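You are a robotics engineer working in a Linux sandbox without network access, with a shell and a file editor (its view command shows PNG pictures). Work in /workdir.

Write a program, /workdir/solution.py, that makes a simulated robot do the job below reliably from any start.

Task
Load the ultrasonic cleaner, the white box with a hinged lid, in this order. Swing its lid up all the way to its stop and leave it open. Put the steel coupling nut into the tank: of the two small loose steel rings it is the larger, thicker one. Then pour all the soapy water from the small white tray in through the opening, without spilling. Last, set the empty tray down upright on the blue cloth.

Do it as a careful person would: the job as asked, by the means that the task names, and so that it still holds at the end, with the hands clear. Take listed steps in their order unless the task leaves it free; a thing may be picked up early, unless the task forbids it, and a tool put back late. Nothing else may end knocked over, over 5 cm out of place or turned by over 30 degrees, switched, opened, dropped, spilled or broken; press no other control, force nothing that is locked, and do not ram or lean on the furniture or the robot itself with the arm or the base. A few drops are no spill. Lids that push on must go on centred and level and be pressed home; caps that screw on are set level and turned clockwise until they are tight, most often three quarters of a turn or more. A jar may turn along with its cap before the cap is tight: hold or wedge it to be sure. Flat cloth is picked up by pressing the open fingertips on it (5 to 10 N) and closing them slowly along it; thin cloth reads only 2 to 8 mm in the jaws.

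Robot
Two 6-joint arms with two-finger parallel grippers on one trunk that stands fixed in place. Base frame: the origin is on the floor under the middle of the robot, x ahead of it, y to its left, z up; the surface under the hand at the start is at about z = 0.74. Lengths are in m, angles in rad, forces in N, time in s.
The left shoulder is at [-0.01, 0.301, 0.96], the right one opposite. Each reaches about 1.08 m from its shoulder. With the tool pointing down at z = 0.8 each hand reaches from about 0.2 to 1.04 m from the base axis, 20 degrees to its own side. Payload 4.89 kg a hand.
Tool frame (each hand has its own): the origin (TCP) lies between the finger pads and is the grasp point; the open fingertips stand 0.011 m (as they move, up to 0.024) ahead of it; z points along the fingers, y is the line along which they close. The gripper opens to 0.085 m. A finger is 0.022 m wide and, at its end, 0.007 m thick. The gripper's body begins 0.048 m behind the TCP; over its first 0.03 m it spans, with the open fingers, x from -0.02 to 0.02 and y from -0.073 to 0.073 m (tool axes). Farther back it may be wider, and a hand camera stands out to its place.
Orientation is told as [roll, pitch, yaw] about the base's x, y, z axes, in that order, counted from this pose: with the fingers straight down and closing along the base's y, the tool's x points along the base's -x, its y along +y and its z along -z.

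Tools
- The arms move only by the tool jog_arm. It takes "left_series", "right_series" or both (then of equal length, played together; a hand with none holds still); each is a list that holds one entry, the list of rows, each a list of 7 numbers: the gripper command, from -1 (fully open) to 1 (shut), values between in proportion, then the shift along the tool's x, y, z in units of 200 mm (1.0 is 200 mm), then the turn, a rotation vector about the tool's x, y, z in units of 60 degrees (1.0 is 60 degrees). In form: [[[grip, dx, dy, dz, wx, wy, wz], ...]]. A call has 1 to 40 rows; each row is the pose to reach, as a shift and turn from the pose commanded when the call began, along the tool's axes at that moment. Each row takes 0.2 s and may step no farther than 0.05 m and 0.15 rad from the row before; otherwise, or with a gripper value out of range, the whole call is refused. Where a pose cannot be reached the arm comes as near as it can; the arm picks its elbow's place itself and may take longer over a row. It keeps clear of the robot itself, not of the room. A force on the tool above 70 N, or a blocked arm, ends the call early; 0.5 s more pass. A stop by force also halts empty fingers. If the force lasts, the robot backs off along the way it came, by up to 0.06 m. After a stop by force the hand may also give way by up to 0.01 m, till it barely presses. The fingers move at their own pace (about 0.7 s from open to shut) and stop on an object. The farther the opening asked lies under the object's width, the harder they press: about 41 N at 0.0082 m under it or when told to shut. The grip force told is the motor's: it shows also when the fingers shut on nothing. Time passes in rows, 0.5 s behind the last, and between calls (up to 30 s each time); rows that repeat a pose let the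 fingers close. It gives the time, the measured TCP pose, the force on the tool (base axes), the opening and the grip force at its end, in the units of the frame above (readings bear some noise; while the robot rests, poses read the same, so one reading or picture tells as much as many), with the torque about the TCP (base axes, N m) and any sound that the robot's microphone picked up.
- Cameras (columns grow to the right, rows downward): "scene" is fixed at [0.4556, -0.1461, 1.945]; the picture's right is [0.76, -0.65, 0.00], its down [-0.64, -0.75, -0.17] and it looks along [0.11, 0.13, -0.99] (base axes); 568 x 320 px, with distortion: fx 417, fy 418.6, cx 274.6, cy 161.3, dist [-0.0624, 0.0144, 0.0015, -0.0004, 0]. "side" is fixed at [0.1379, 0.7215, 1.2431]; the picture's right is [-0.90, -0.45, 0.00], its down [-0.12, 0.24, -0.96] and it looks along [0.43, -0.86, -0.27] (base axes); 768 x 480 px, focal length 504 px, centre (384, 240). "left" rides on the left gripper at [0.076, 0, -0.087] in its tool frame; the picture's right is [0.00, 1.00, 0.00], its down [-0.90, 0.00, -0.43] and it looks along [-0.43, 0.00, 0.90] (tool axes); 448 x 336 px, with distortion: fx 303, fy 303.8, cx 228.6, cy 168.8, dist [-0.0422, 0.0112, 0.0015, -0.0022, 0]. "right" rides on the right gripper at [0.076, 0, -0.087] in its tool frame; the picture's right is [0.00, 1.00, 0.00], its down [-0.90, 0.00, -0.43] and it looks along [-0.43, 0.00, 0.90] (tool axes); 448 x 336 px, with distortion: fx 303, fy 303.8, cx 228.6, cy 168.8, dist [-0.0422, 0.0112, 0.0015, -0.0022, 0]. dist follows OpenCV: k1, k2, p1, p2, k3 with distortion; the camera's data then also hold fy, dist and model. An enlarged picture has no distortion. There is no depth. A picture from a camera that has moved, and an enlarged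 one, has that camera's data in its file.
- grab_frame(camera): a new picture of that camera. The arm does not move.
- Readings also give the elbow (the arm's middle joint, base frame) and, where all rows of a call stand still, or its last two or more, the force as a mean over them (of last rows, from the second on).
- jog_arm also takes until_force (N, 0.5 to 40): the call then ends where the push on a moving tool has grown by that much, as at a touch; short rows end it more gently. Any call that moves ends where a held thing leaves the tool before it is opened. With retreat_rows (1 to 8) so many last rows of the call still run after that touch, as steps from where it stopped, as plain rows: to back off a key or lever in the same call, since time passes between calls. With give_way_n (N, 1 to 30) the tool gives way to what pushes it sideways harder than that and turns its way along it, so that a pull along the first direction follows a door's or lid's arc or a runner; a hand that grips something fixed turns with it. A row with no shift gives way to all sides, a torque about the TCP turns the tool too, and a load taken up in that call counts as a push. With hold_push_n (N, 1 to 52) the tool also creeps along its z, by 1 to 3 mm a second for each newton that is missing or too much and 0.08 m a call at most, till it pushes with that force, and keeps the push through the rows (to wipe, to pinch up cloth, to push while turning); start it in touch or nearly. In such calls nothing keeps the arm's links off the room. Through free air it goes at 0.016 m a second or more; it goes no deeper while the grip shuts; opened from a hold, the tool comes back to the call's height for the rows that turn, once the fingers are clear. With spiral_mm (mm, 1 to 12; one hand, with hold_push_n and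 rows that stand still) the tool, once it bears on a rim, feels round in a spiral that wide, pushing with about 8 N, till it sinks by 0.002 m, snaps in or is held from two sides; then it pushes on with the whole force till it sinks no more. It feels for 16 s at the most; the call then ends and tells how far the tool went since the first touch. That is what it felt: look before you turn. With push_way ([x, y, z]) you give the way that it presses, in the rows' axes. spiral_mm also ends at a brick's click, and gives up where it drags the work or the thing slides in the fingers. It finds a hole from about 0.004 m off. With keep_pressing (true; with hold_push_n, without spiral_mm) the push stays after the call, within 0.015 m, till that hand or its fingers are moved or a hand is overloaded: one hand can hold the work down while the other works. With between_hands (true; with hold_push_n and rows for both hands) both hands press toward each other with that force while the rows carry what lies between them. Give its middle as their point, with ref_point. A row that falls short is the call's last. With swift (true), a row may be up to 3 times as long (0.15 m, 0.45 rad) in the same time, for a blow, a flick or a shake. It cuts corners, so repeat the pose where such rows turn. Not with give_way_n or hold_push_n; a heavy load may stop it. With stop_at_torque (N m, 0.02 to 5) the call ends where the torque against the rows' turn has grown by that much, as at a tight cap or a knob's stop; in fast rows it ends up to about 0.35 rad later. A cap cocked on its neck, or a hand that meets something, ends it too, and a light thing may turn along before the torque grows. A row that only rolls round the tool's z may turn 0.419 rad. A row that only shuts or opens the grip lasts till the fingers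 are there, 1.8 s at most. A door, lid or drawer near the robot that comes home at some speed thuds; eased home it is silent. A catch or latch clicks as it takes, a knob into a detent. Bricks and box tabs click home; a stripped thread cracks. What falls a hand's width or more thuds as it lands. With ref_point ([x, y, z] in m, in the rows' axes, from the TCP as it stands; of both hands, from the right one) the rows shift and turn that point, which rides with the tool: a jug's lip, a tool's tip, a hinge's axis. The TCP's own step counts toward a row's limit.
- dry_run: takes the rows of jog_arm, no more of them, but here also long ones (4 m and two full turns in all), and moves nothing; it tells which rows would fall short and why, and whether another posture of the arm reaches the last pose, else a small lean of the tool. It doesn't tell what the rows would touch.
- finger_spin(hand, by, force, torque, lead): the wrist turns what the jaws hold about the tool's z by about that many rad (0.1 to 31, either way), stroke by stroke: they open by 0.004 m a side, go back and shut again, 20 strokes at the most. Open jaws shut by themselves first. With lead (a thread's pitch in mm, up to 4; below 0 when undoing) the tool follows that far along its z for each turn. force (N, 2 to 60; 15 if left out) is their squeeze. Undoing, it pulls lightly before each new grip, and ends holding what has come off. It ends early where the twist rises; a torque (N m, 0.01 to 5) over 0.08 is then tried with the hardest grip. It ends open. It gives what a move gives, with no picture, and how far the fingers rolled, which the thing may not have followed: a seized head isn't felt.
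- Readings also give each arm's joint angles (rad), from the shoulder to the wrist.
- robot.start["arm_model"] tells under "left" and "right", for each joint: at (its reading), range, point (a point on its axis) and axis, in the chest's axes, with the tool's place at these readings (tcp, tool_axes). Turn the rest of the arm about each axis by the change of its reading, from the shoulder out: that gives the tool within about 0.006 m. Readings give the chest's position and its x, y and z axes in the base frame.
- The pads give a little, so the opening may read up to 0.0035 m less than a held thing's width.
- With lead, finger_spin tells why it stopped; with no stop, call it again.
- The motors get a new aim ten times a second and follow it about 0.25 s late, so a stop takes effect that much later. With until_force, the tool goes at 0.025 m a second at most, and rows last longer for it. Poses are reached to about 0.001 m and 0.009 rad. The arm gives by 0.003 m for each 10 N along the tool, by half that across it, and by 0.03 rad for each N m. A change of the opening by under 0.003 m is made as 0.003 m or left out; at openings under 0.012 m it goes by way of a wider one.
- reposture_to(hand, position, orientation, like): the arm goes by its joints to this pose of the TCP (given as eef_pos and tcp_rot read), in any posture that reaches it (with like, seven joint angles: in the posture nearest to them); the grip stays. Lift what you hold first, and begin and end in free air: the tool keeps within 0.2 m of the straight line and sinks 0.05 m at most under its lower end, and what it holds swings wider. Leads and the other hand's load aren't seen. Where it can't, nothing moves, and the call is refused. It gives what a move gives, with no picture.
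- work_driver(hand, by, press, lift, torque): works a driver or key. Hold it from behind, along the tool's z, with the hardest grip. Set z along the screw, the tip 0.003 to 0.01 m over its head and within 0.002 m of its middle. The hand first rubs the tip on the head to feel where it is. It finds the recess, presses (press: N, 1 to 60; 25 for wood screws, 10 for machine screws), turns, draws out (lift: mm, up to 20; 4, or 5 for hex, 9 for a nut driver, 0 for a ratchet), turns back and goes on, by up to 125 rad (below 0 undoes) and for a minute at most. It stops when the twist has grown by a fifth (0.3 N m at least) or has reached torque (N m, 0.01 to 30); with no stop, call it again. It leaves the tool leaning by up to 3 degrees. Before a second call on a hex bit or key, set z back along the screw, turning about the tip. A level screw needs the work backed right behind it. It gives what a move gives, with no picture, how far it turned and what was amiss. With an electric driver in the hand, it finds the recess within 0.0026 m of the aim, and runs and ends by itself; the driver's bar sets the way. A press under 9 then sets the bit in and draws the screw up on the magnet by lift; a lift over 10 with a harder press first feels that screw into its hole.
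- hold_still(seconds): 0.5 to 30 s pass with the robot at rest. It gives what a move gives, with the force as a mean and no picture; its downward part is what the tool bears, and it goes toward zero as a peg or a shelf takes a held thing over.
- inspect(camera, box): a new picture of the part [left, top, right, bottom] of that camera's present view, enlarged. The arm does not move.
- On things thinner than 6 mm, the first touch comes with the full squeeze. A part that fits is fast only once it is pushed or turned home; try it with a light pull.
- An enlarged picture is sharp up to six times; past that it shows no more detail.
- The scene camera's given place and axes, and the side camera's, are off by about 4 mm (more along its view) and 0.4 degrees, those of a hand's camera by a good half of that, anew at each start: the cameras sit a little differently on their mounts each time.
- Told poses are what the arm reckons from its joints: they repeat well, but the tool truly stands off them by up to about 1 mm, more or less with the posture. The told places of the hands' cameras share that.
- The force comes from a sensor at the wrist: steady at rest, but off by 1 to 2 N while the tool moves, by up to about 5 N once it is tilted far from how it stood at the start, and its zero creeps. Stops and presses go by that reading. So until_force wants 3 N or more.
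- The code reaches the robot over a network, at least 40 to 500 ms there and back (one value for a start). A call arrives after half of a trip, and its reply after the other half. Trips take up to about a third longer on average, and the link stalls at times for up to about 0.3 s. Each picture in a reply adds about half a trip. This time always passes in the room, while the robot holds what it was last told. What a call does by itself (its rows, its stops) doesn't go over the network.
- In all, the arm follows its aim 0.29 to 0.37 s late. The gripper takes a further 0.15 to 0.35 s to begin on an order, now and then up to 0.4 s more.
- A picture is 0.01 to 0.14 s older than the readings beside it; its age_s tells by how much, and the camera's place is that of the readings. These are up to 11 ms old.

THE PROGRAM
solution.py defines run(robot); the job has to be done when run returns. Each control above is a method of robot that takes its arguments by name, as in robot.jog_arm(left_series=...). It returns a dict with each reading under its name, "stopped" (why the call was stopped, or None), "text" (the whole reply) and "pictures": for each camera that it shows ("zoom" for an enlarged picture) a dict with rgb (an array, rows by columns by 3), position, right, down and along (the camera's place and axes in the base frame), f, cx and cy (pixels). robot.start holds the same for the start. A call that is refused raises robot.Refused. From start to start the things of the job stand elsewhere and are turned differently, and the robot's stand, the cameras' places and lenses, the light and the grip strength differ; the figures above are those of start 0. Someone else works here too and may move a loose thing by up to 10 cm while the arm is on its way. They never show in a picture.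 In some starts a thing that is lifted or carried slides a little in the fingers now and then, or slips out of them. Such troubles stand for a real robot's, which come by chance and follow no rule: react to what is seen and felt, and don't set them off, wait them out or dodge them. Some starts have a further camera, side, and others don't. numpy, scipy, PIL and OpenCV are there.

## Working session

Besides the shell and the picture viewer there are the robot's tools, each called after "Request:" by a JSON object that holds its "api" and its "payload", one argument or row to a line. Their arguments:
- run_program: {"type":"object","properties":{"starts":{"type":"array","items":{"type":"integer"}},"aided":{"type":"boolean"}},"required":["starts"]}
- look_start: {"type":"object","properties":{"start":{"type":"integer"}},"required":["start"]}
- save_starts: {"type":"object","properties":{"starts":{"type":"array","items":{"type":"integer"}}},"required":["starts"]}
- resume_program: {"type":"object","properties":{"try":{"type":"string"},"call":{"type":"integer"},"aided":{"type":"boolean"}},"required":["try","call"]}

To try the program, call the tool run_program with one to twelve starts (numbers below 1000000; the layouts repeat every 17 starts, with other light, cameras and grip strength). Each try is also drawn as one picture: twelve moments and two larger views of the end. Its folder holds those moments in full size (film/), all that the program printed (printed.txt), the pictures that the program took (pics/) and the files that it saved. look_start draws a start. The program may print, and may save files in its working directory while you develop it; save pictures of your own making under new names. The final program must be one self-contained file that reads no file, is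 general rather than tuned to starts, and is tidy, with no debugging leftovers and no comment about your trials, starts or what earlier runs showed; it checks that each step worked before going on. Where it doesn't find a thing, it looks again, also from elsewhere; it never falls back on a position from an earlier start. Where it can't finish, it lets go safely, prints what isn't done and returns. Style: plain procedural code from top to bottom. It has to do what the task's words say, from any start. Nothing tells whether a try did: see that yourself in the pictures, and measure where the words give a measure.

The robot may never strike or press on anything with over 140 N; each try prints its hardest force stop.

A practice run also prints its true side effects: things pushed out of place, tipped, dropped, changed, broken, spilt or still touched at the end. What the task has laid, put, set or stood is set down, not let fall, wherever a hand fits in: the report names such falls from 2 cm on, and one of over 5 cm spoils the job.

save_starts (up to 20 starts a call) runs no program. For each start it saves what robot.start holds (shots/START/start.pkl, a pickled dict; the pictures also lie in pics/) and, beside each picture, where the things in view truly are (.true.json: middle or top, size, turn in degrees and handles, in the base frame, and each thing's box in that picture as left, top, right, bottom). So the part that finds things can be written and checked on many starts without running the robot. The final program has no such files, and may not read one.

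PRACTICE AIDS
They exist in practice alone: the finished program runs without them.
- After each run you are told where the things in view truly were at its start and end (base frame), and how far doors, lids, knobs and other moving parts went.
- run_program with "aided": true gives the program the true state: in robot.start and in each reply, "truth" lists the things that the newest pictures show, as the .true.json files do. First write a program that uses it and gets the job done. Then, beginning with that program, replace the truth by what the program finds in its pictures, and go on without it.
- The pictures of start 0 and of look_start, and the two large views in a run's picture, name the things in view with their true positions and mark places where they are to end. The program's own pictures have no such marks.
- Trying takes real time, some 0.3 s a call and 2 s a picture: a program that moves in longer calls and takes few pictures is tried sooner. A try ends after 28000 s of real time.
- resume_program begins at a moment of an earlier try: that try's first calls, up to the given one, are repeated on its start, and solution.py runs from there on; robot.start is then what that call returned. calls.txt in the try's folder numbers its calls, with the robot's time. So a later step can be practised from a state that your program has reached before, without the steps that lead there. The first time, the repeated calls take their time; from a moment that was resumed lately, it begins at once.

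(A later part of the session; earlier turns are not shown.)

View /tmp/m0.png

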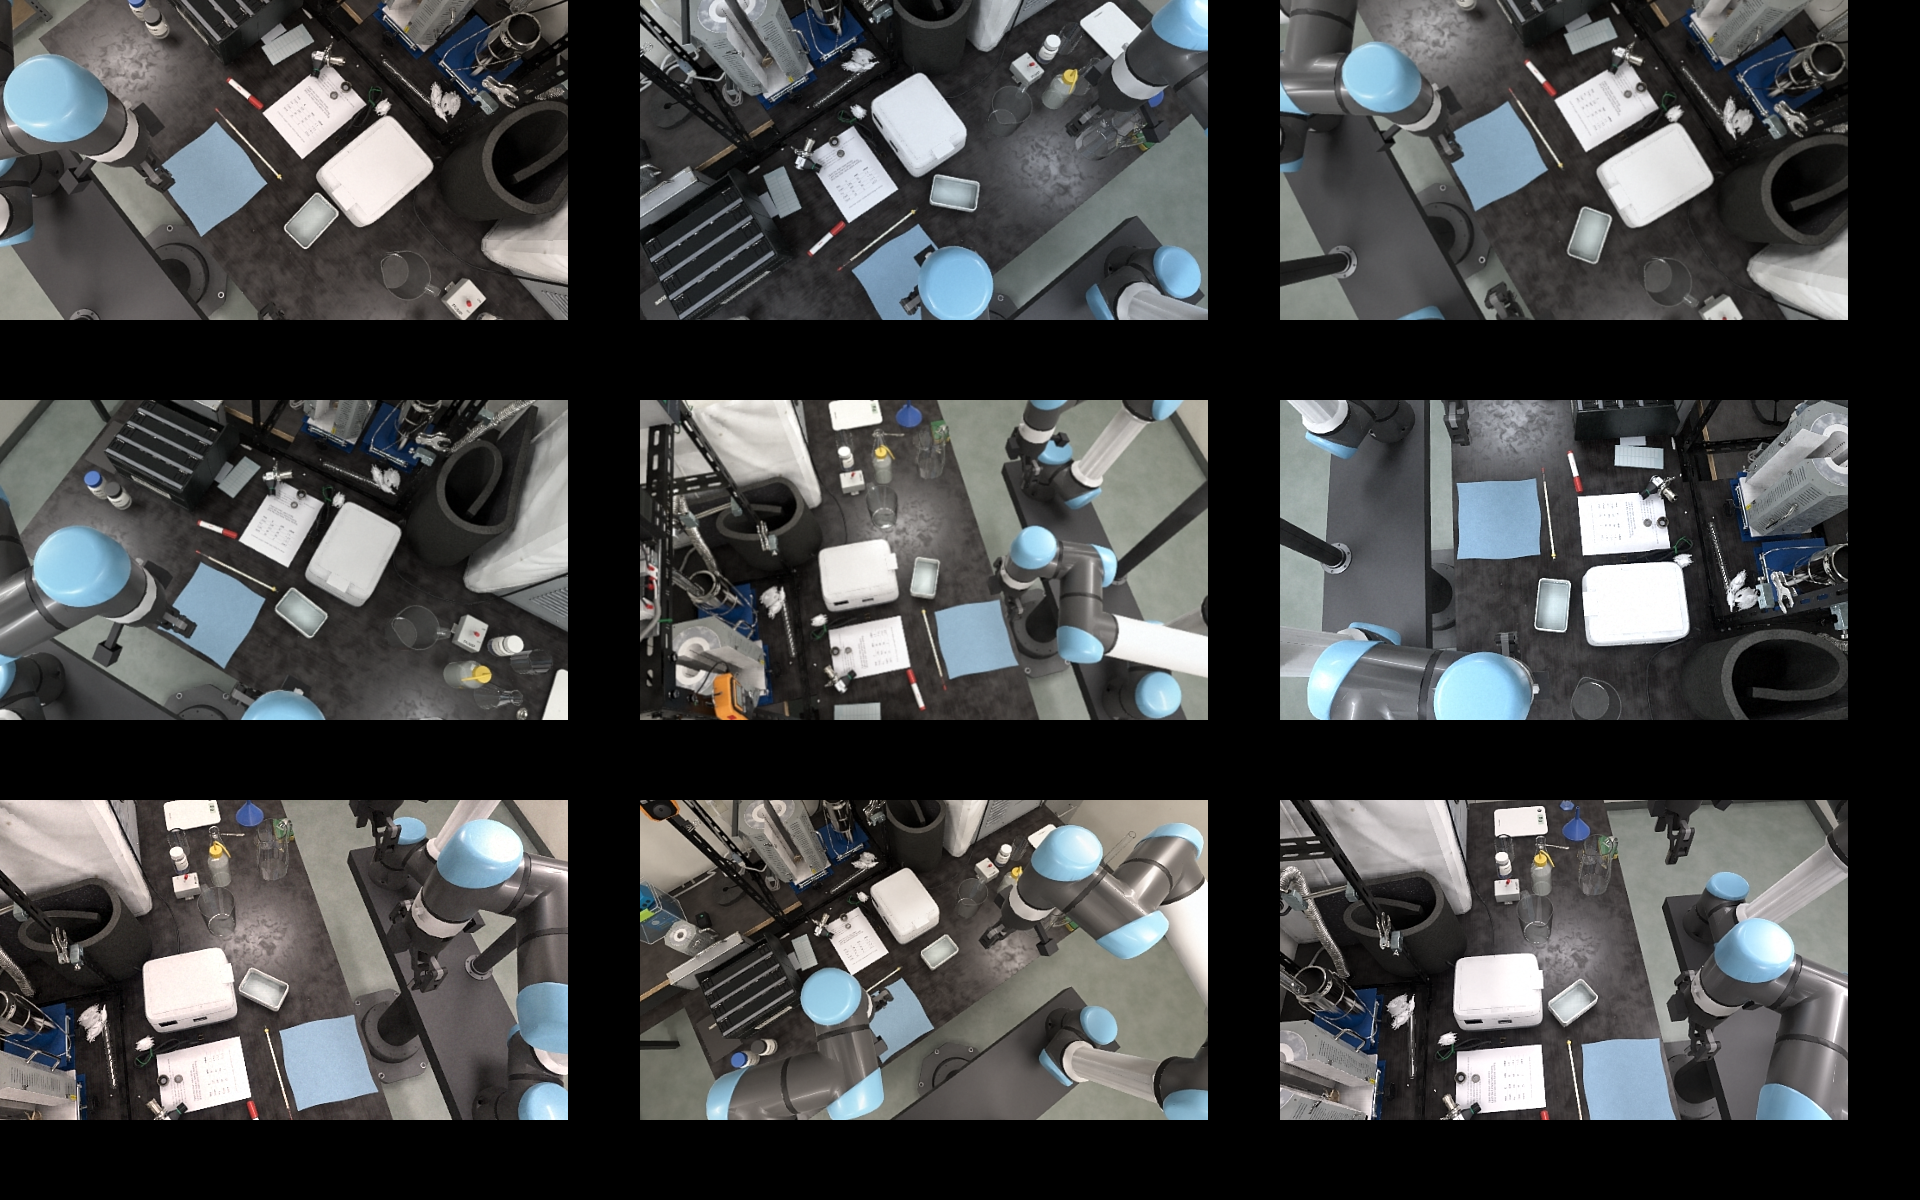

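View /tmp/m1.png

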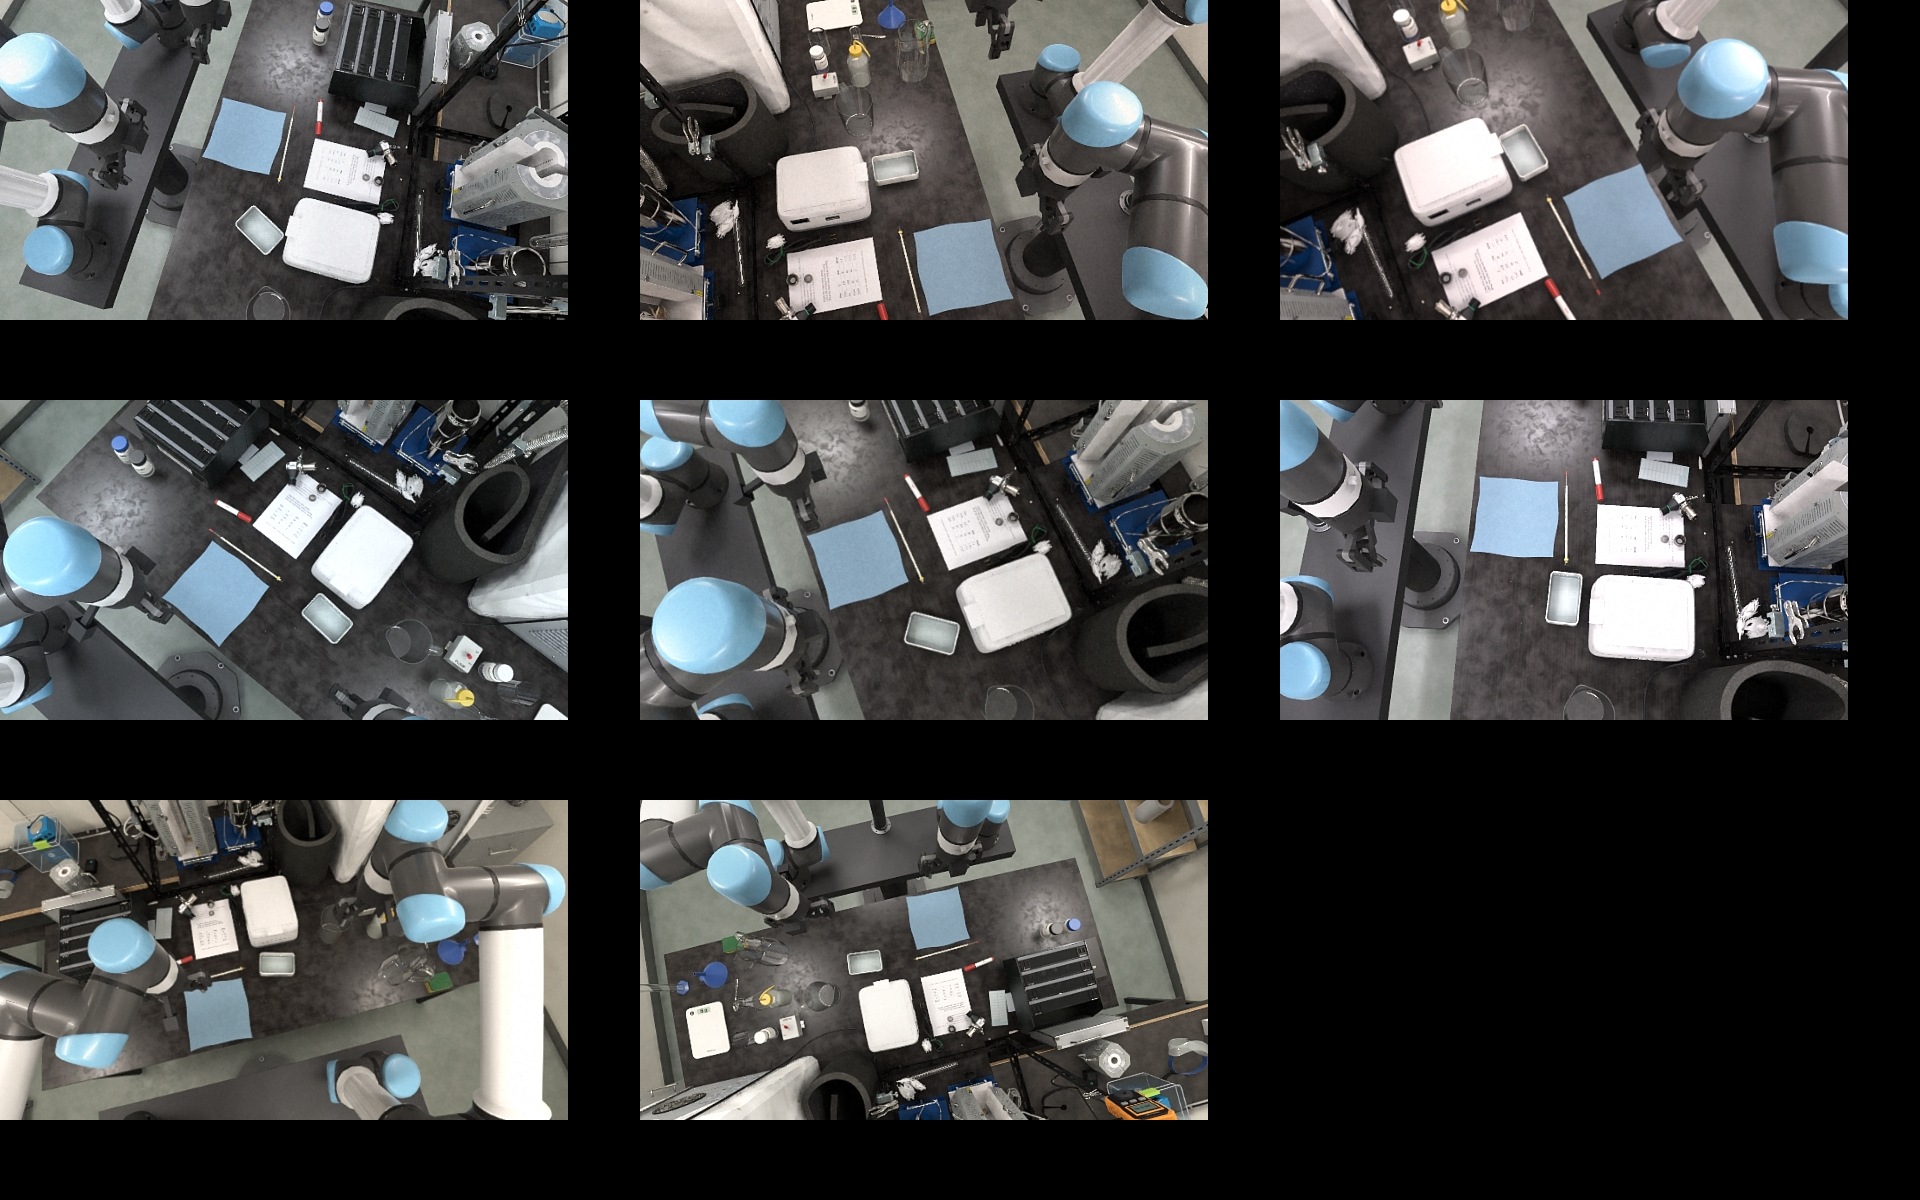

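```bash
cd /workdir; python3 -c "
from PIL import Image
ims=[Image.open(f'shots/{s}/pics/000_side.png') for s in [1,3,5,11]]
W=Image.new('RGB',(2*768,2*480))
for i,im in enumerate(ims): W.paste(im,((i%2)*768,(i//2)*480))
W.save('/tmp/m0.png')
"
for s in 1 3 5 11; do cat shots/$s/pics/000_side.json; echo; done
```

```text
{"position": [0.1374, -0.8871, 1.2622], "right": [0.8938, -0.4484, 0.0], "down": [-0.117, -0.2331, -0.9654], "along": [0.4329, 0.8629, -0.2608], "f": 627.7, "cx": 384.0, "cy": 240.0, "age_s": 0.105}
{"position": [-0.0644, -0.6466, 1.3326], "right": [0.7009, -0.7132, 0.0], "down": [-0.238, -0.2339, -0.9427], "along": [0.6724, 0.6607, -0.3337], "f": 639.0, "cx": 384.0, "cy": 240.0, "age_s": 0.032}
{"position": [0.046, 0.6488, 1.302], "right": [-0.8472, -0.5312, 0.0], "down": [-0.1915, 0.3054, -0.9328], "along": [0.4955, -0.7903, -0.3605], "f": 516.3, "cx": 384.0, "cy": 240.0, "age_s": 0.098}
{"position": [-0.1762, -1.1362, 1.4011], "right": [0.7867, -0.6174, 0.0], "down": [-0.1865, -0.2376, -0.9533], "along": [0.5886, 0.7499, -0.302], "f": 659.4, "cx": 384.0, "cy": 240.0, "age_s": 0.077}
```

View /tmp/m0.png

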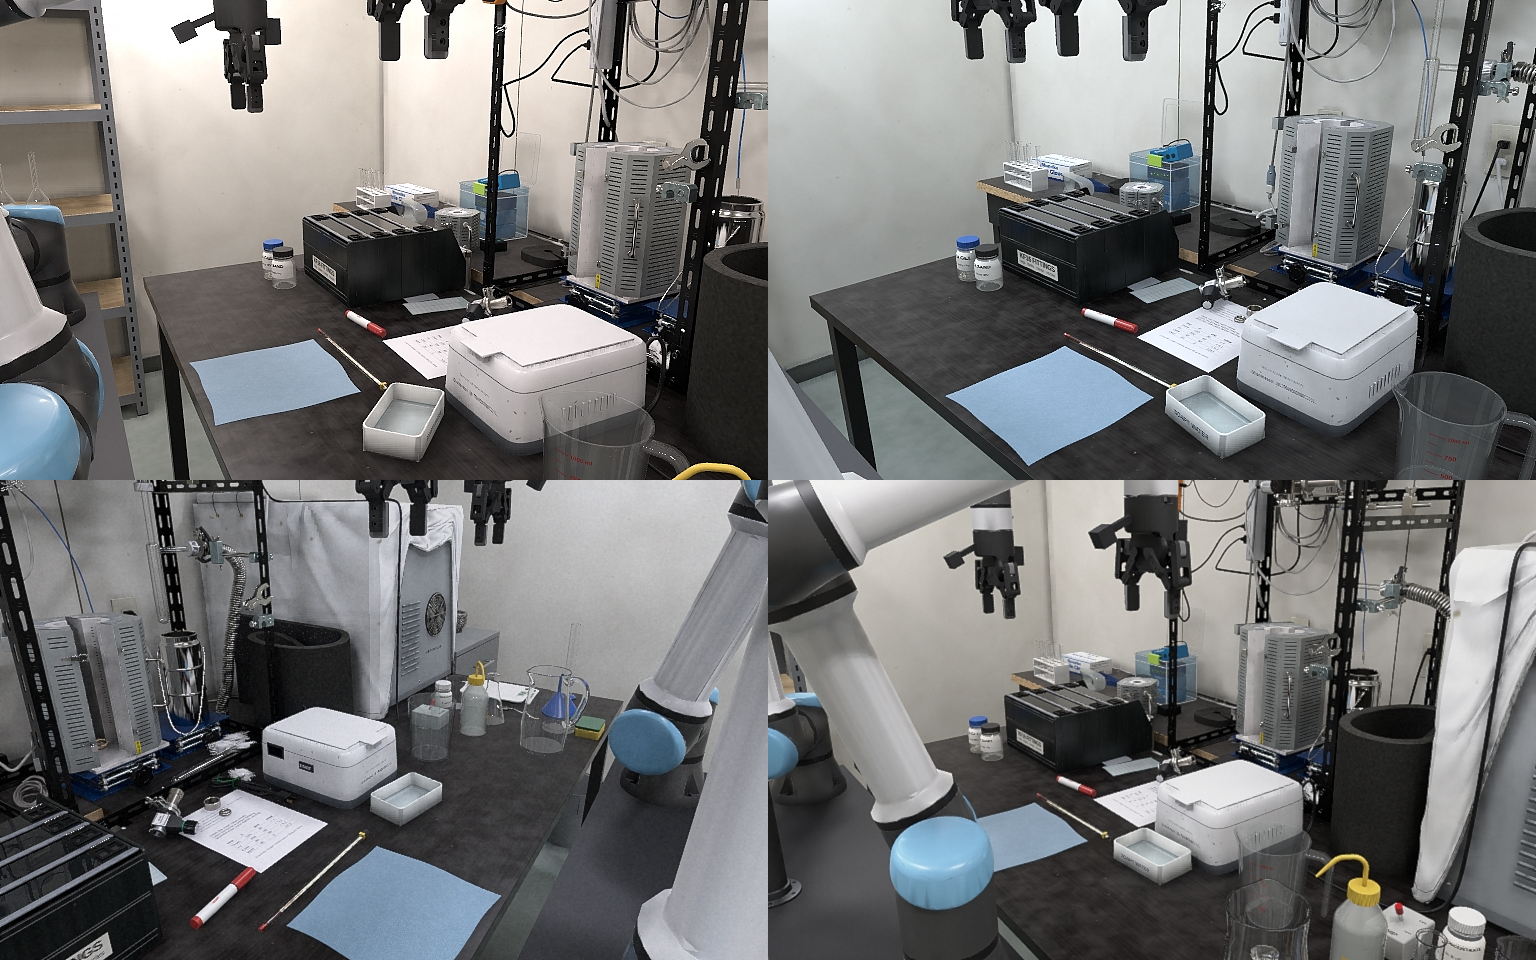

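```bash
mkdir -p /workdir/dev; cd /workdir; cat > dev/lib.py <<'E'
import numpy as np, cv2, pickle
from scipy.spatial.transform import Rotation as Rot
R0=np.diag([-1.0,1.0,-1.0])
S={}
def ori(roll=0,pitch=0,yaw=0):
    return Rot.from_euler('xyz',[roll,pitch,yaw],degrees=True).as_matrix()@R0
def pose(h):
    r=S['last']
    return np.array(r[h+'_eef_pos']),Rot.from_euler('xyz',r[h+'_tcp_rot']).as_matrix()@R0
def note(r):
    S['last']=r
    return r
def init(robot):
    S['robot']=robot; S['last']=robot.start; S['grip']={'left':-1.0,'right':-1.0}; S['n']=0
def gcmd(w): return float(np.clip(1-2*w/0.085,-1,1))
def path(h,ps,step=0.04,turn=0.12,grip=None,hold=0,**kw):
    p,R=pose(h)
    if grip is not None: S['grip'][h]=grip
    seq=[]
    a,A=p,R
    for b,B in ps:
        b=np.array(b,float)
        rv=Rot.from_matrix(A.T@B).as_rotvec()
        n=max(1,int(np.ceil(max(np.linalg.norm(b-a)/step,np.linalg.norm(rv)/turn))))
        for i in range(1,n+1):
            seq.append((a+(b-a)*i/n,A@Rot.from_rotvec(rv*i/n).as_matrix()))
        a,A=b,B
    seq+= [seq[-1]]*hold
    r=None
    while seq:
        part,seq=seq[:40],seq[40:]
        p,R=pose(h)
        rows=[[S['grip'][h]]+list(R.T@(q-p)/0.2)+list(Rot.from_matrix(R.T@Q).as_rotvec()/(np.pi/3)) for q,Q in part]
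        r=note(S['robot'].jog_arm(**{h+'_series':[[[float(x) for x in w] for w in rows]]},**kw))
        if r['stopped']:
            print('stopped',r['stopped']); break
    return r
def go(h,p,R=None,**kw):
    if R is None: R=pose(h)[1]
    return path(h,[(p,R)],**kw)
def grip(h,g):
    S['grip'][h]=g
    return note(S['robot'].jog_arm(**{h+'_series':[[[g,0,0,0,0,0,0]]]}))
def snap(cam,name,box=None):
    r=S['robot'].grab_frame(camera=cam) if box is None else S['robot'].inspect(camera=cam,box=box)
    pic=r['pictures'][cam if box is None else 'zoom']
    pickle.dump(pic,open(name+'.pkl','wb'))
    cv2.imwrite(name+'.png',pic['rgb'][:,:,::-1])
    return pic
def show(h,tag=''):
    r=S['last']
    print(tag,'t',r['time_s'],r[h+'_eef_pos'],np.round(np.degrees(r[h+'_tcp_rot']),1),'F',r[h+'_wrist_force'],'T',r[h+'_wrist_torque'],'open',r[h+'_opening'],r[h+'_grip_force'],'q',r[h+'_joint angles'])
def truth(r=None):
    r=r or S['robot'].start
    t=r['truth']
    if isinstance(t,dict): t=t['things']
    return {x['name']:x for x in t}
def project(pic,P):
    d=np.array(P,float)-pic['position']
    z=d@pic['along']
    return np.array([pic['cx']+pic['f']*(d@pic['right'])/z,pic['cy']+pic.get('fy',pic['f'])*(d@pic['down'])/z])
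def zoom_at(cam,name,P,half):
    pic=S['robot'].grab_frame(camera=cam)['pictures'][cam]
    u,v=project(pic,P)
    H,W=pic['rgb'].shape[:2]
    box=[int(max(0,u-half)),int(max(0,v-half*.75)),int(min(W,u+half)),int(min(H,v+half*.75))]
    return snap(cam,name,box)
E
cat > dev/e1.py <<'E'
def run(robot):
    init(robot)
    print(robot.start['truth'])
    T=truth()
    tab=np.array(T['ultrasonic cleaner lid']['handles'][0]); nut=np.array(T['coupling nut']['centre']); tray=np.array(T['soapy water tray']['centre'])
    zoom_at('side','z_side_tab',tab,64)
    zoom_at('side','z_side_nut',nut,64)
    zoom_at('side','z_side_tray',tray,64)
    r=go('right',[tab[0]-0.06,tab[1],1.1],ori(0,0,0)); print(r['text']); print(list(r['pictures']))
    snap('right','a1')
    snap('right','a1z',[0,0,448,336])
    zoom_at('right','a1_tab',tab,60)
    zoom_at('right','a1_tray',tray,80)
    r=go('right',[tab[0]-0.12,tab[1],0.92],ori(0,-50,0)); show('right')
    snap('right','a2')
    zoom_at('right','a2_tab',tab,80)
    r=go('right',[0.45,-0.35,1.15],ori(0,0,0)); show('right')
    r=go('left',[nut[0]-0.12,nut[1],1.0],ori(0,0,0)); show('left')
    snap('left','b1')
    zoom_at('left','b1_nut',nut,80)
    r=go('left',[nut[0]-0.02,nut[1],0.88],ori(0,0,0)); show('left')
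    snap('left','b2')
    zoom_at('left','b2_nut',nut,80)
    snap('side','b2_side')
    r=go('left',[nut[0]-0.15,nut[1]+0.05,1.0],ori(0,0,0)); show('left')
    r=go('left',[tab[0]+0.0,tab[1]+0.22,0.90],ori(0,-45,-90)); show('left')
    snap('left','b3')
    zoom_at('left','b3_tab',tab,80)
E
cat dev/lib.py dev/e1.py > solution.py
```

```text
(no output)
```

Request:
{"api": "run_program", "payload": {
  "starts": [0],
  "aided": true
}}

```text
start 0: the program ran to its end; ended at 20 s after 32 calls; force stops 0; side effects: cleaner lid was not taken as far as it goes; picture: runs/002_start0/film.png
truly, at the start (base frame, m): ultrasonic cleaner lid middle [0.762, -0.196, 0.867], turned to -0.0 degrees (shut 0.0, open 100.0); coupling nut middle [0.898, 0.042, 0.748], turned -90.0 degrees; ultrasonic cleaner middle [0.771, -0.194, 0.802], turned -92.0 degrees; soapy water tray middle [0.554, -0.184, 0.761], turned 5.0 degrees; wiping cloth middle [0.417, 0.098, 0.741], its own corners [[0.295, 0.224, 0.741], [0.29, -0.015, 0.741], [0.531, -0.022, 0.741], [0.536, 0.217, 0.741]], 100% lying open
truly, at the end (base frame, m): ultrasonic cleaner lid middle [0.762, -0.196, 0.867], turned to -0.0 degrees (shut 0.0, open 100.0); coupling nut middle [0.898, 0.042, 0.748], turned -90.0 degrees; ultrasonic cleaner middle [0.771, -0.194, 0.802], turned -92.0 degrees; soapy water tray middle [0.554, -0.184, 0.761], turned 5.0 degrees; wiping cloth middle [0.417, 0.098, 0.741], its own corners [[0.295, 0.224, 0.741], [0.29, -0.015, 0.741], [0.531, -0.022, 0.741], [0.536, 0.217, 0.741]], 100% lying open; lab thermometer middle [0.565, 0.1, 0.745], turned -88.0 degrees; ultrasonic cleaner start key middle [0.754, -0.093, 0.815], slid to -0.0 (shut 0.0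, open 0.002); method sheet middle [0.784, 0.054, 0.74], its own corners [[0.657, 0.147, 0.74], [0.655, -0.035, 0.74], [0.912, -0.039, 0.74], [0.914, 0.143, 0.74]], 100% lying open; spare lead plug middle [0.784, -0.058, 0.748], turned -90.0 degrees; marker pen middle [0.655, 0.225, 0.749], turned -82.0 degrees; steel ferrule middle [0.855, 0.047, 0.744], turned -90.0 degrees; spare valve knob middle [0.853, 0.132, 0.755], turned to -0.0 degrees (shut 0.0, open 180.0); spare angle valve middle [0.91, 0.139, 0.775], turned 30.0 degrees; tied mains lead middle [0.907, -0.044, 0.748]; twist tie middle [0.921, -0.046, 0.751], turned -90.0 degrees; small quartz wool tuft middle [0.936, -0.076, 0.753]
truly, parts that move: ultrasonic cleaner lid turns from 0 (shut) to 100 (open) degrees: -0 at the start, -0 to -0 on the way, -0 at the end; ultrasonic cleaner start key slides from 0 (shut) to 2 (open) mm: -0 at the start, -0 to -0 on the way, -0 at the end; lower rod holder bolt turns from 0 (shut) to 360 (open) degrees: 0 at the start, 0 to 0 on the way, 0 at the end; lower rod holder slides from 0 (shut) to 170 (open) mm: 0 at the start, 0 to 0 on the way, 0 at the end; spare valve knob turns from 0 (shut) to 180 (open) degrees: -0 at the start, -0 to -0 on the way, -0 at the end
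-0.0, 'shut_open': [0.0, 100.0]}, {'name': 'coupling nut', 'centre': [0.898, 0.042, 0.748], 'size': [0.034, 0.032, 0.015], 'yaw': -90.0, 'tilt': 180, 'foot_top_z': [0.74, 0.755]}, {'name': 'ultrasonic cleaner', 'centre': [0.771, -0.194, 0.802], 'size': [0.2, 0.25, 0.125], 'yaw': -92.0, 'tilt': 0, 'foot_top_z': [0.74, 0.865]}, {'name': 'soapy water tray', 'centre': [0.554, -0.184, 0.761], 'size': [0.14, 0.088, 0.042], 'yaw': 5.0, 'tilt': 0, 'foot_top_z': [0.74, 0.782]}, {'name': 'wiping cloth', 'centre': [0.417, 0.098, 0.741], 'corners': [[0.531, -0.022, 0.741], [0.536, 0.217, 0.741], [0.295, 0.224, 0.741], [0.29, -0.015, 0.741]], 'top_z': 0.742, 'own_corners': [[0.295, 0.224, 0.741], [0.29, -0.015, 0.741], [0.531, -0.022, 0.741], [0.536, 0.217, 0.741]], 'lies_open': 1.0}]
time_s: 3.0
left_eef_pos: [0.3806, 0.0749, 1.3067]
left_tcp_rot: [0.0, 0.0, 0.0]
left_wrist_force: [0.0, 0.9, 0.4]
left_wrist_torque: [-0.1, 0.0, -0.02]
left_opening: 0.0851
left_grip_force: 0.1
left_joint angles: [0.534, -0.01, 0.0, 1.152, 1.14, 1.571, 0.534]
left_elbow: [0.052, 0.416, 1.3849]
right_eef_pos: [0.5766, -0.1931, 1.1002]
right_tcp_rot: [-0.002, 0.004, 0.0]
right_wrist_force: [-0.2, 0.6, -0.2]
right_wrist_torque: [-0.09, -0.05, 0.0]
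right_opening: 0.0851
right_grip_force: 0.2
right_joint angles: [0.175, 0.14, 0.0, 1.529, 1.665, 1.571, 0.175]
right_elbow: [0.117, -0.4031, 1.381]
right joints allow a turn about the tool's z of: [2.793, -3.142]
chest position: [0.0, 0.0001, 0.9601]
chest axes: [[1.0, 0.0001, 0.0], [-0.0001, 1.0, 0.0], [0.0, 0.0, 1.0]]
[]
 t 6.0 [0.5183, -0.1923, 0.9205] [  0.  -50.2   0.1] F [0.4, -0.7, 0.4] T [0.04, 0.12, 0.01] open 0.0851 0.0 q [0.309, 0.295, 0.0, 2.484, 3.632, 1.805, 0.201]
 t 8.7 [0.4484, -0.3505, 1.1492] [ 0.3 -0.1  0. ] F [-0.7, 0.0, -0.3] T [-0.01, -0.07, -0.01] open 0.0851 0.0 q [-0.173, -0.29, 0.0, 1.799, 1.511, 1.566, -0.173]
 t 12.1 [0.7777, 0.0419, 1.0] [0.  0.1 0. ] F [0.3, -0.4, 1.0] T [0.07, 0.03, -0.02] open 0.0851 0.1 q [0.319, 0.813, 0.0, 0.784, 1.593, 1.571, 0.318]
 t 13.9 [0.878, 0.0425, 0.8801] [0.  0.1 0. ] F [-0.2, 0.5, 0.8] T [-0.08, -0.04, 0.0] open 0.0851 0.1 q [0.283, 1.222, 0.0, 0.305, 1.525, 1.571, 0.283]
 t 16.1 [0.7481, 0.0919, 0.9992] [-0.1 -0.2  0. ] F [0.3, -0.2, -0.3] T [0.04, 0.05, -0.03] open 0.0851 0.1 q [0.269, 0.663, 0.0, 1.047, 1.712, 1.571, 0.269]
 t 19.9 [0.637, 0.0274, 0.9] [  0.3 -45.  -90.2] F [-0.4, 2.0, -0.5] T [-0.25, -0.05, 0.02] open 0.0851 0.0 q [0.148, 0.539, 0.0, 1.785, 2.473, 0.796, -1.365]
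```

```bash
cd /workdir; ls runs/002_start0 runs/002_start0/*/; cat > dev/mont.py <<'E'
import sys
from PIL import Image, ImageDraw
import os
out=sys.argv[1]; cols=int(sys.argv[2]); w=int(sys.argv[3]); fs=sys.argv[4:]
ims=[Image.open(f).convert('RGB') for f in fs]
h=max(int(i.size[1]*w/i.size[0]) for i in ims)
W=Image.new('RGB',(cols*w,((len(ims)+cols-1)//cols)*h))
for k,(i,f) in enumerate(zip(ims,fs)):
    j=i.resize((w,int(i.size[1]*w/i.size[0])),Image.LANCZOS)
    ImageDraw.Draw(j).text((3,3),'/'.join(f.split('/')[-2:]),fill=(255,255,0))
    W.paste(j,((k%cols)*w,(k//cols)*h))
W.save(out)
E
cd runs/002_start0; python3 -c "
from PIL import Image; import glob
for f in sorted(glob.glob('*.png')): print(f,Image.open(f).size)"; python3 ../../dev/mont.py /tmp/m0.png 3 600 z_side_tab.png z_side_nut.png z_side_tray.png a1z.png a1_tab.png a1_tray.png;  python3 ../../dev/mont.py /tmp/m1.png 3 600 a2.png a2_tab.png b1.png b1_nut.png b2.png b2_nut.png b2_side.png b3.png b3_tab.png
```

```text
runs/002_start0:
a1.pkl
a1.png
a1_tab.pkl
a1_tab.png
a1_tray.pkl
a1_tray.png
a1z.pkl
a1z.png
a2.pkl
a2.png
a2_tab.pkl
a2_tab.png
b1.pkl
b1.png
b1_nut.pkl
b1_nut.png
b2.pkl
b2.png
b2_nut.pkl
b2_nut.png
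b2_side.pkl
b2_side.png
b3.pkl
b3.png
b3_tab.pkl
b3_tab.png
calls.txt
film
film.png
pics
printed.txt
solution.py
z_side_nut.pkl
z_side_nut.png
z_side_tab.pkl
z_side_tab.png
z_side_tray.pkl
z_side_tray.png

runs/002_start0/film/:
00_0s.png
01_0s.png
02_6s.png
03_6s.png
04_6s.png
05_12s.png
06_12s.png
07_20s.png
08_20s.png
09_20s.png
10_20s.png
11_20s.png

runs/002_start0/pics/:
000_left.json
000_left.png
000_right.json
000_right.png
000_scene.json
000_scene.png
000_side.json
000_side.png
001_side.json
001_side.png
002_zoom.json
002_zoom.png
003_side.json
003_side.png
004_zoom.json
004_zoom.png
005_side.json
005_side.png
006_zoom.json
006_zoom.png
008_right.json
008_right.png
009_zoom.json
009_zoom.png
010_right.json
010_right.png
011_zoom.json
011_zoom.png
012_right.json
012_right.png
013_zoom.json
013_zoom.png
016_right.json
016_right.png
017_right.json
017_right.png
018_zoom.json
018_zoom.png
022_left.json
022_left.png
023_left.json
023_left.png
024_zoom.json
024_zoom.png
026_left.json
026_left.png
027_left.json
027_left.png
028_zoom.json
028_zoom.png
029_side.json
029_side.png
033_left.json
033_left.png
034_left.json
034_left.png
035_zoom.json
035_zoom.png
a1.png (448, 336)
a1_tab.png (448, 333)
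a1_tray.png (448, 333)
a1z.png (448, 333)
a2.png (448, 336)
a2_tab.png (448, 333)
b1.png (448, 336)
b1_nut.png (448, 333)
b2.png (448, 336)
b2_nut.png (448, 333)
b2_side.png (768, 480)
b3.png (448, 336)
b3_tab.png (448, 333)
film.png (1280, 1000)
z_side_nut.png (768, 480)
z_side_tab.png (768, 480)
z_side_tray.png (768, 480)
```

View /tmp/m0.png

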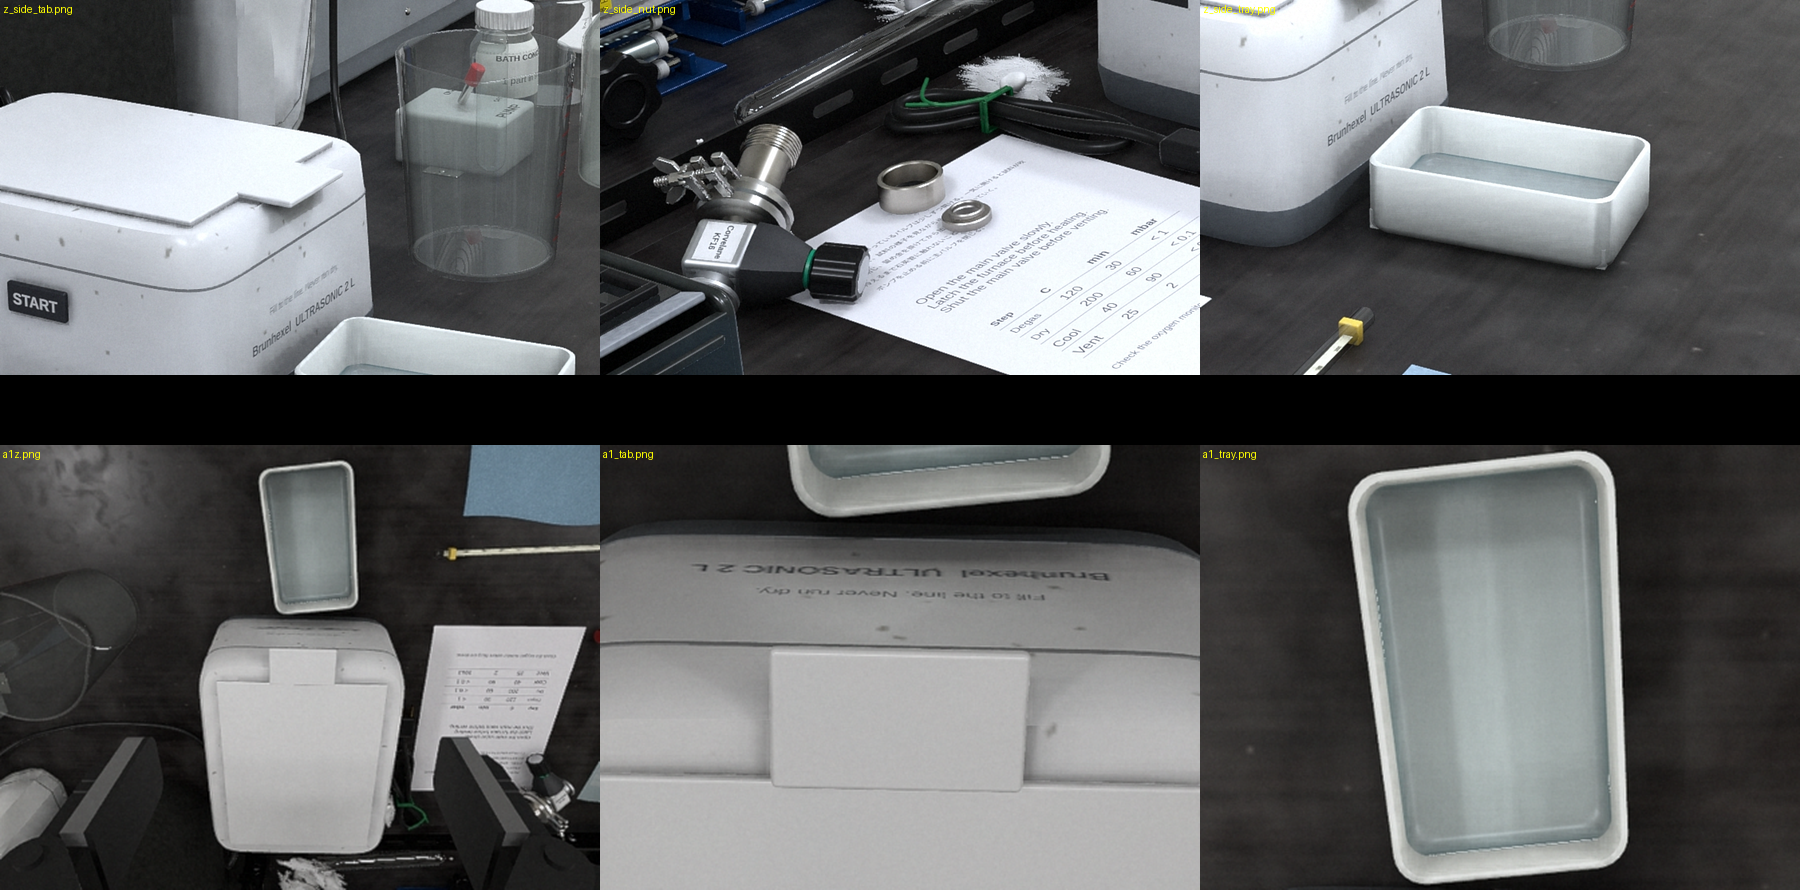

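View /tmp/m1.png

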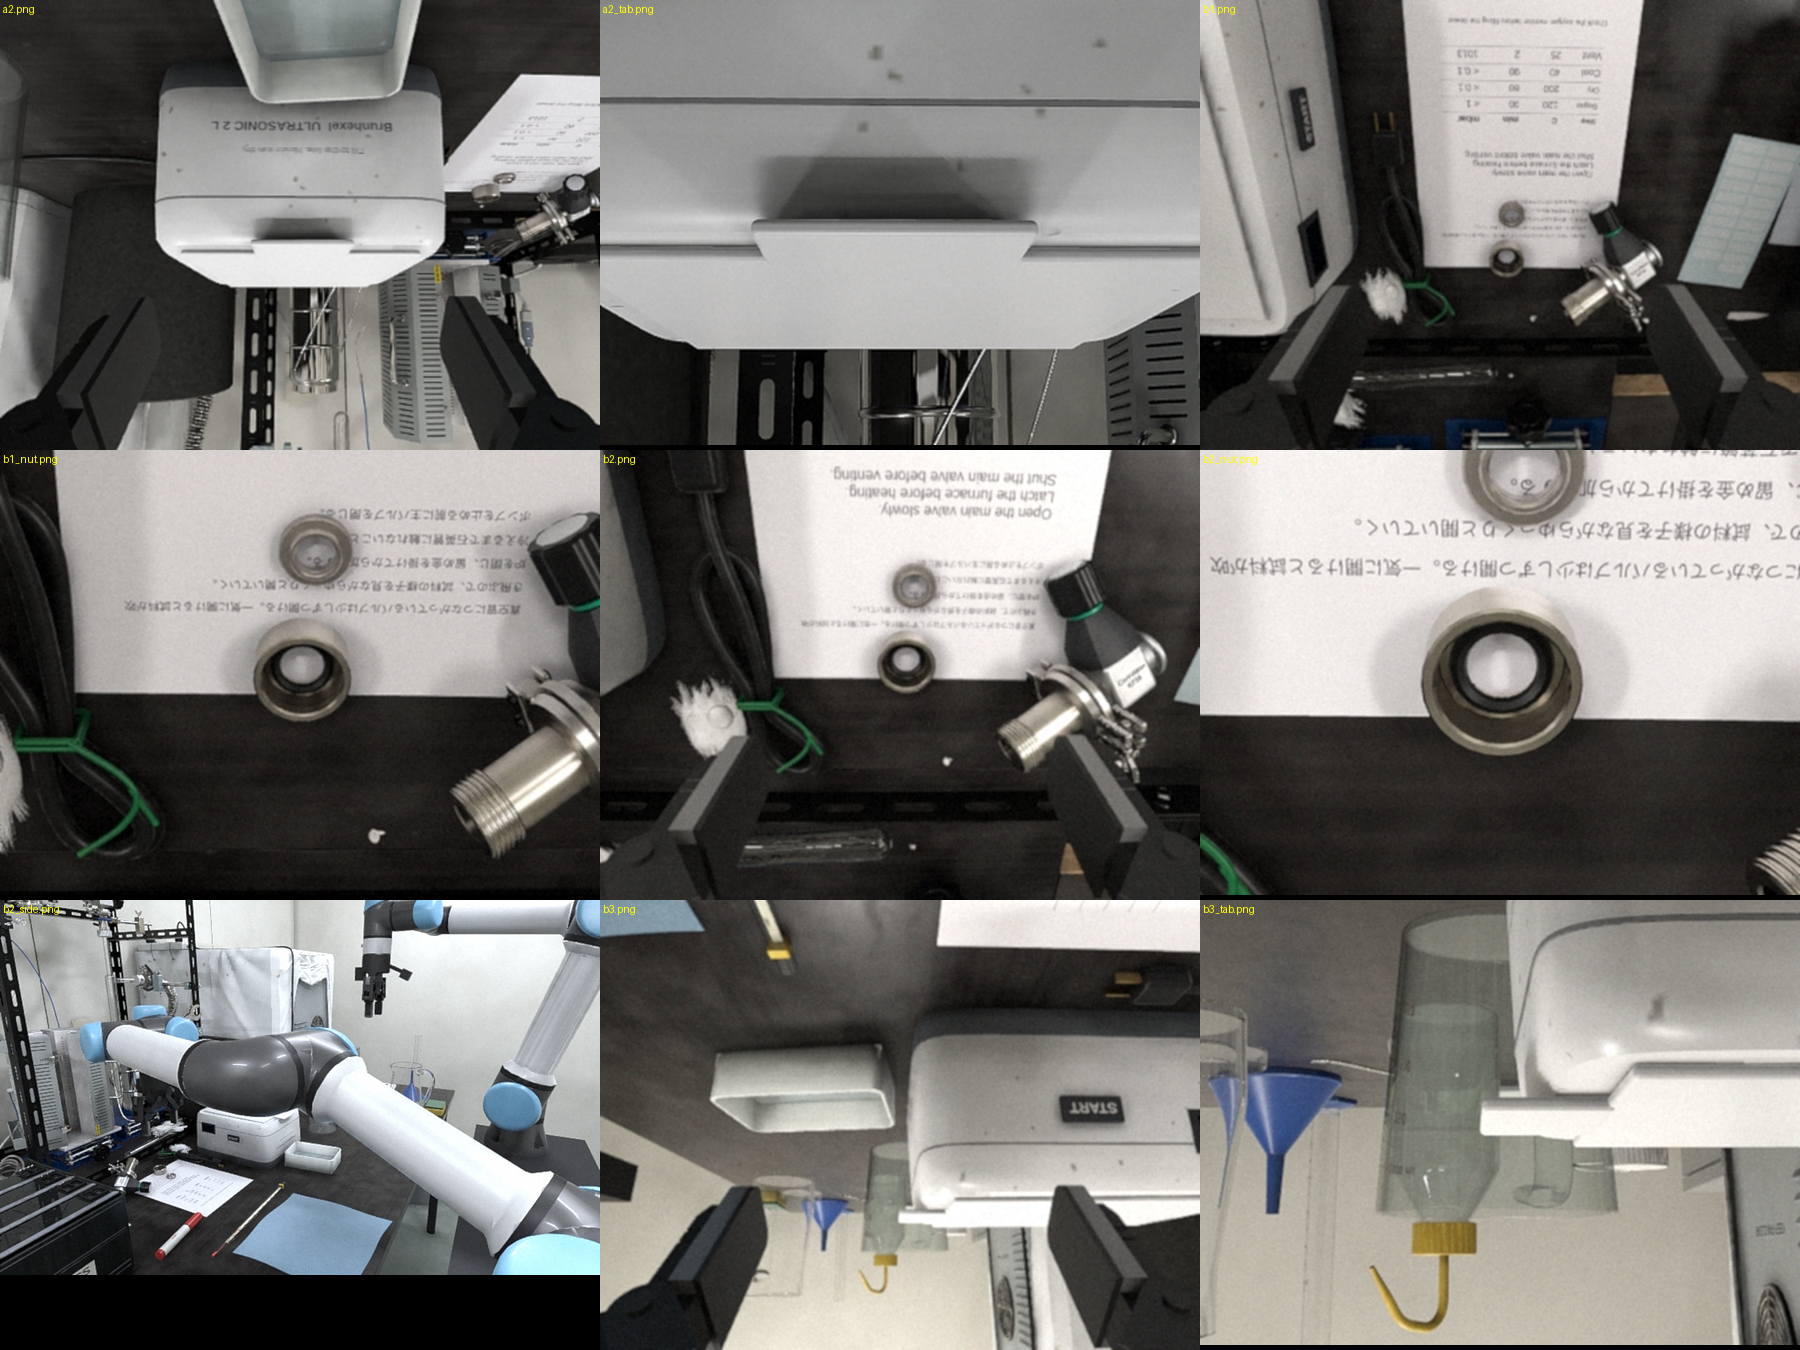

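```bash
cd /workdir; cat > dev/rect.py <<'E'
import numpy as np, cv2, pickle, json, sys
def load(f):
    if f.endswith('.pkl'): return pickle.load(open(f,'rb'))
    p=json.load(open(f[:-4]+'.json')); p={k:(np.array(v) if isinstance(v,list) else v) for k,v in p.items()}
    p['rgb']=cv2.imread(f)[:,:,::-1].copy(); return p
def project(pic,P):
    d=np.asarray(P,float)-pic['position']
    z=d@pic['along']; x=d@pic['right']/z; y=d@pic['down']/z
    if pic.get('dist') is not None:
        k1,k2,p1,p2,k3=pic['dist']; r=x*x+y*y; g=1+k1*r+k2*r*r+k3*r**3
        x,y=x*g+2*p1*x*y+p2*(r+2*x*x), y*g+p1*(r+2*y*y)+2*p2*x*y
    return np.stack([pic['cx']+pic['f']*x,pic['cy']+pic.get('fy',pic['f'])*y],-1)
def ray(pic,uv):
    K=np.array([[pic['f'],0,pic['cx']],[0,pic.get('fy',pic['f']),pic['cy']],[0,0,1]])
    d=pic.get('dist'); n=cv2.undistortPoints(np.array(uv,float).reshape(-1,1,2),K,None if d is None else np.array(d,float)).reshape(-1,2)
    return pic['along']+n[:,:1]*pic['right']+n[:,1:]*pic['down']
def onz(pic,uv,z):
    r=ray(pic,uv); return pic['position']+r*((z-pic['position'][2])/r[:,2:])
def tri(obs):
    A=np.zeros((3,3)); b=np.zeros(3)
    for pic,uv in obs:
        r=ray(pic,uv)[0]; r/=np.linalg.norm(r); M=np.eye(3)-np.outer(r,r); A+=M; b+=M@pic['position']
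    return np.linalg.solve(A,b)
def plane(pic,o,u,v,ur,vr,res,grid=0.01):
    us=np.arange(ur[0],ur[1],res); vs=np.arange(vr[0],vr[1],res)
    P=np.array(o,float)+us[None,:,None]*np.array(u,float)+vs[:,None,None]*np.array(v,float)
    m=project(pic,P).astype(np.float32)
    im=cv2.remap(pic['rgb'],m[...,0],m[...,1],cv2.INTER_CUBIC)[:,:,::-1].copy()
    if grid:
        ov=im.copy()
        for k in range(int(np.ceil(ur[0]/grid)),int(ur[1]/grid)+1):
            c=int(round((k*grid-ur[0])/res)); cv2.line(ov,(c,0),(c,im.shape[0]),(0,200,255) if k%5 else (0,0,255),1)
            if k%2==0: cv2.putText(im,'%d'%round(k*grid*1000),(c,12),0,0.4,(0,255,0));cv2.putText(ov,'%d'%round(k*grid*1000),(c,12),0,0.4,(0,255,0))
        for k in range(int(np.ceil(vr[0]/grid)),int(vr[1]/grid)+1):
            c=int(round((k*grid-vr[0])/res)); cv2.line(ov,(0,c),(im.shape[1],c),(0,200,255) if k%5 else (0,0,255),1)
            if k%2==0: cv2.putText(im,'%d'%round(k*grid*1000),(0,c),0,0.4,(0,255,0));cv2.putText(ov,'%d'%round(k*grid*1000),(0,c),0,0.4,(0,255,0))
        im=cv2.addWeighted(im,0.7,ov,0.3,0)
    return im
E
cat > /tmp/t.py <<'E'
import sys; sys.path.insert(0,'dev')
from rect import *
d='runs/002_start0/'
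a=np.radians(-1.6); u=[np.cos(a),np.sin(a),0]; v=[-np.sin(a),np.cos(a),0]
p=load(d+'a1.pkl')
print({k:v for k,v in load(d+'a1z.pkl').items() if k!='rgb'})
A=plane(p,[0.876,-0.199,0.869],v,u,(-0.12,0.12),(-0.28,0.04),0.0004)
B=plane(load(d+'a1_tray.pkl'),[0.554,-0.184,0.782],[-np.sin(.087),np.cos(.087),0],[np.cos(.087),np.sin(.087),0],(-0.06,0.06),(-0.08,0.08),0.0002)
C=plane(load(d+'b3_tab.pkl'),np.array([0.876,-0.199,0.868])+0.03*np.array(v),u,[0,0,-1],(-0.28,-0.17),(-0.04,0.12),0.0002)
cv2.imwrite('/tmp/m0.png',np.hstack([A[:800],B[:800],C[:800]]))
E
python3 /tmp/t.py
```

```text
{'position': array([ 0.5014, -0.1936,  1.1875]), 'right': array([1.2e-03, 1.0e+00, 4.0e-04]), 'down': array([ 0.9036, -0.0012,  0.4284]), 'along': array([ 4.284e-01, -1.000e-04, -9.036e-01]), 'f': 291.3, 'cx': 226.5, 'cy': 167.8, 'age_s': 0.052}
```

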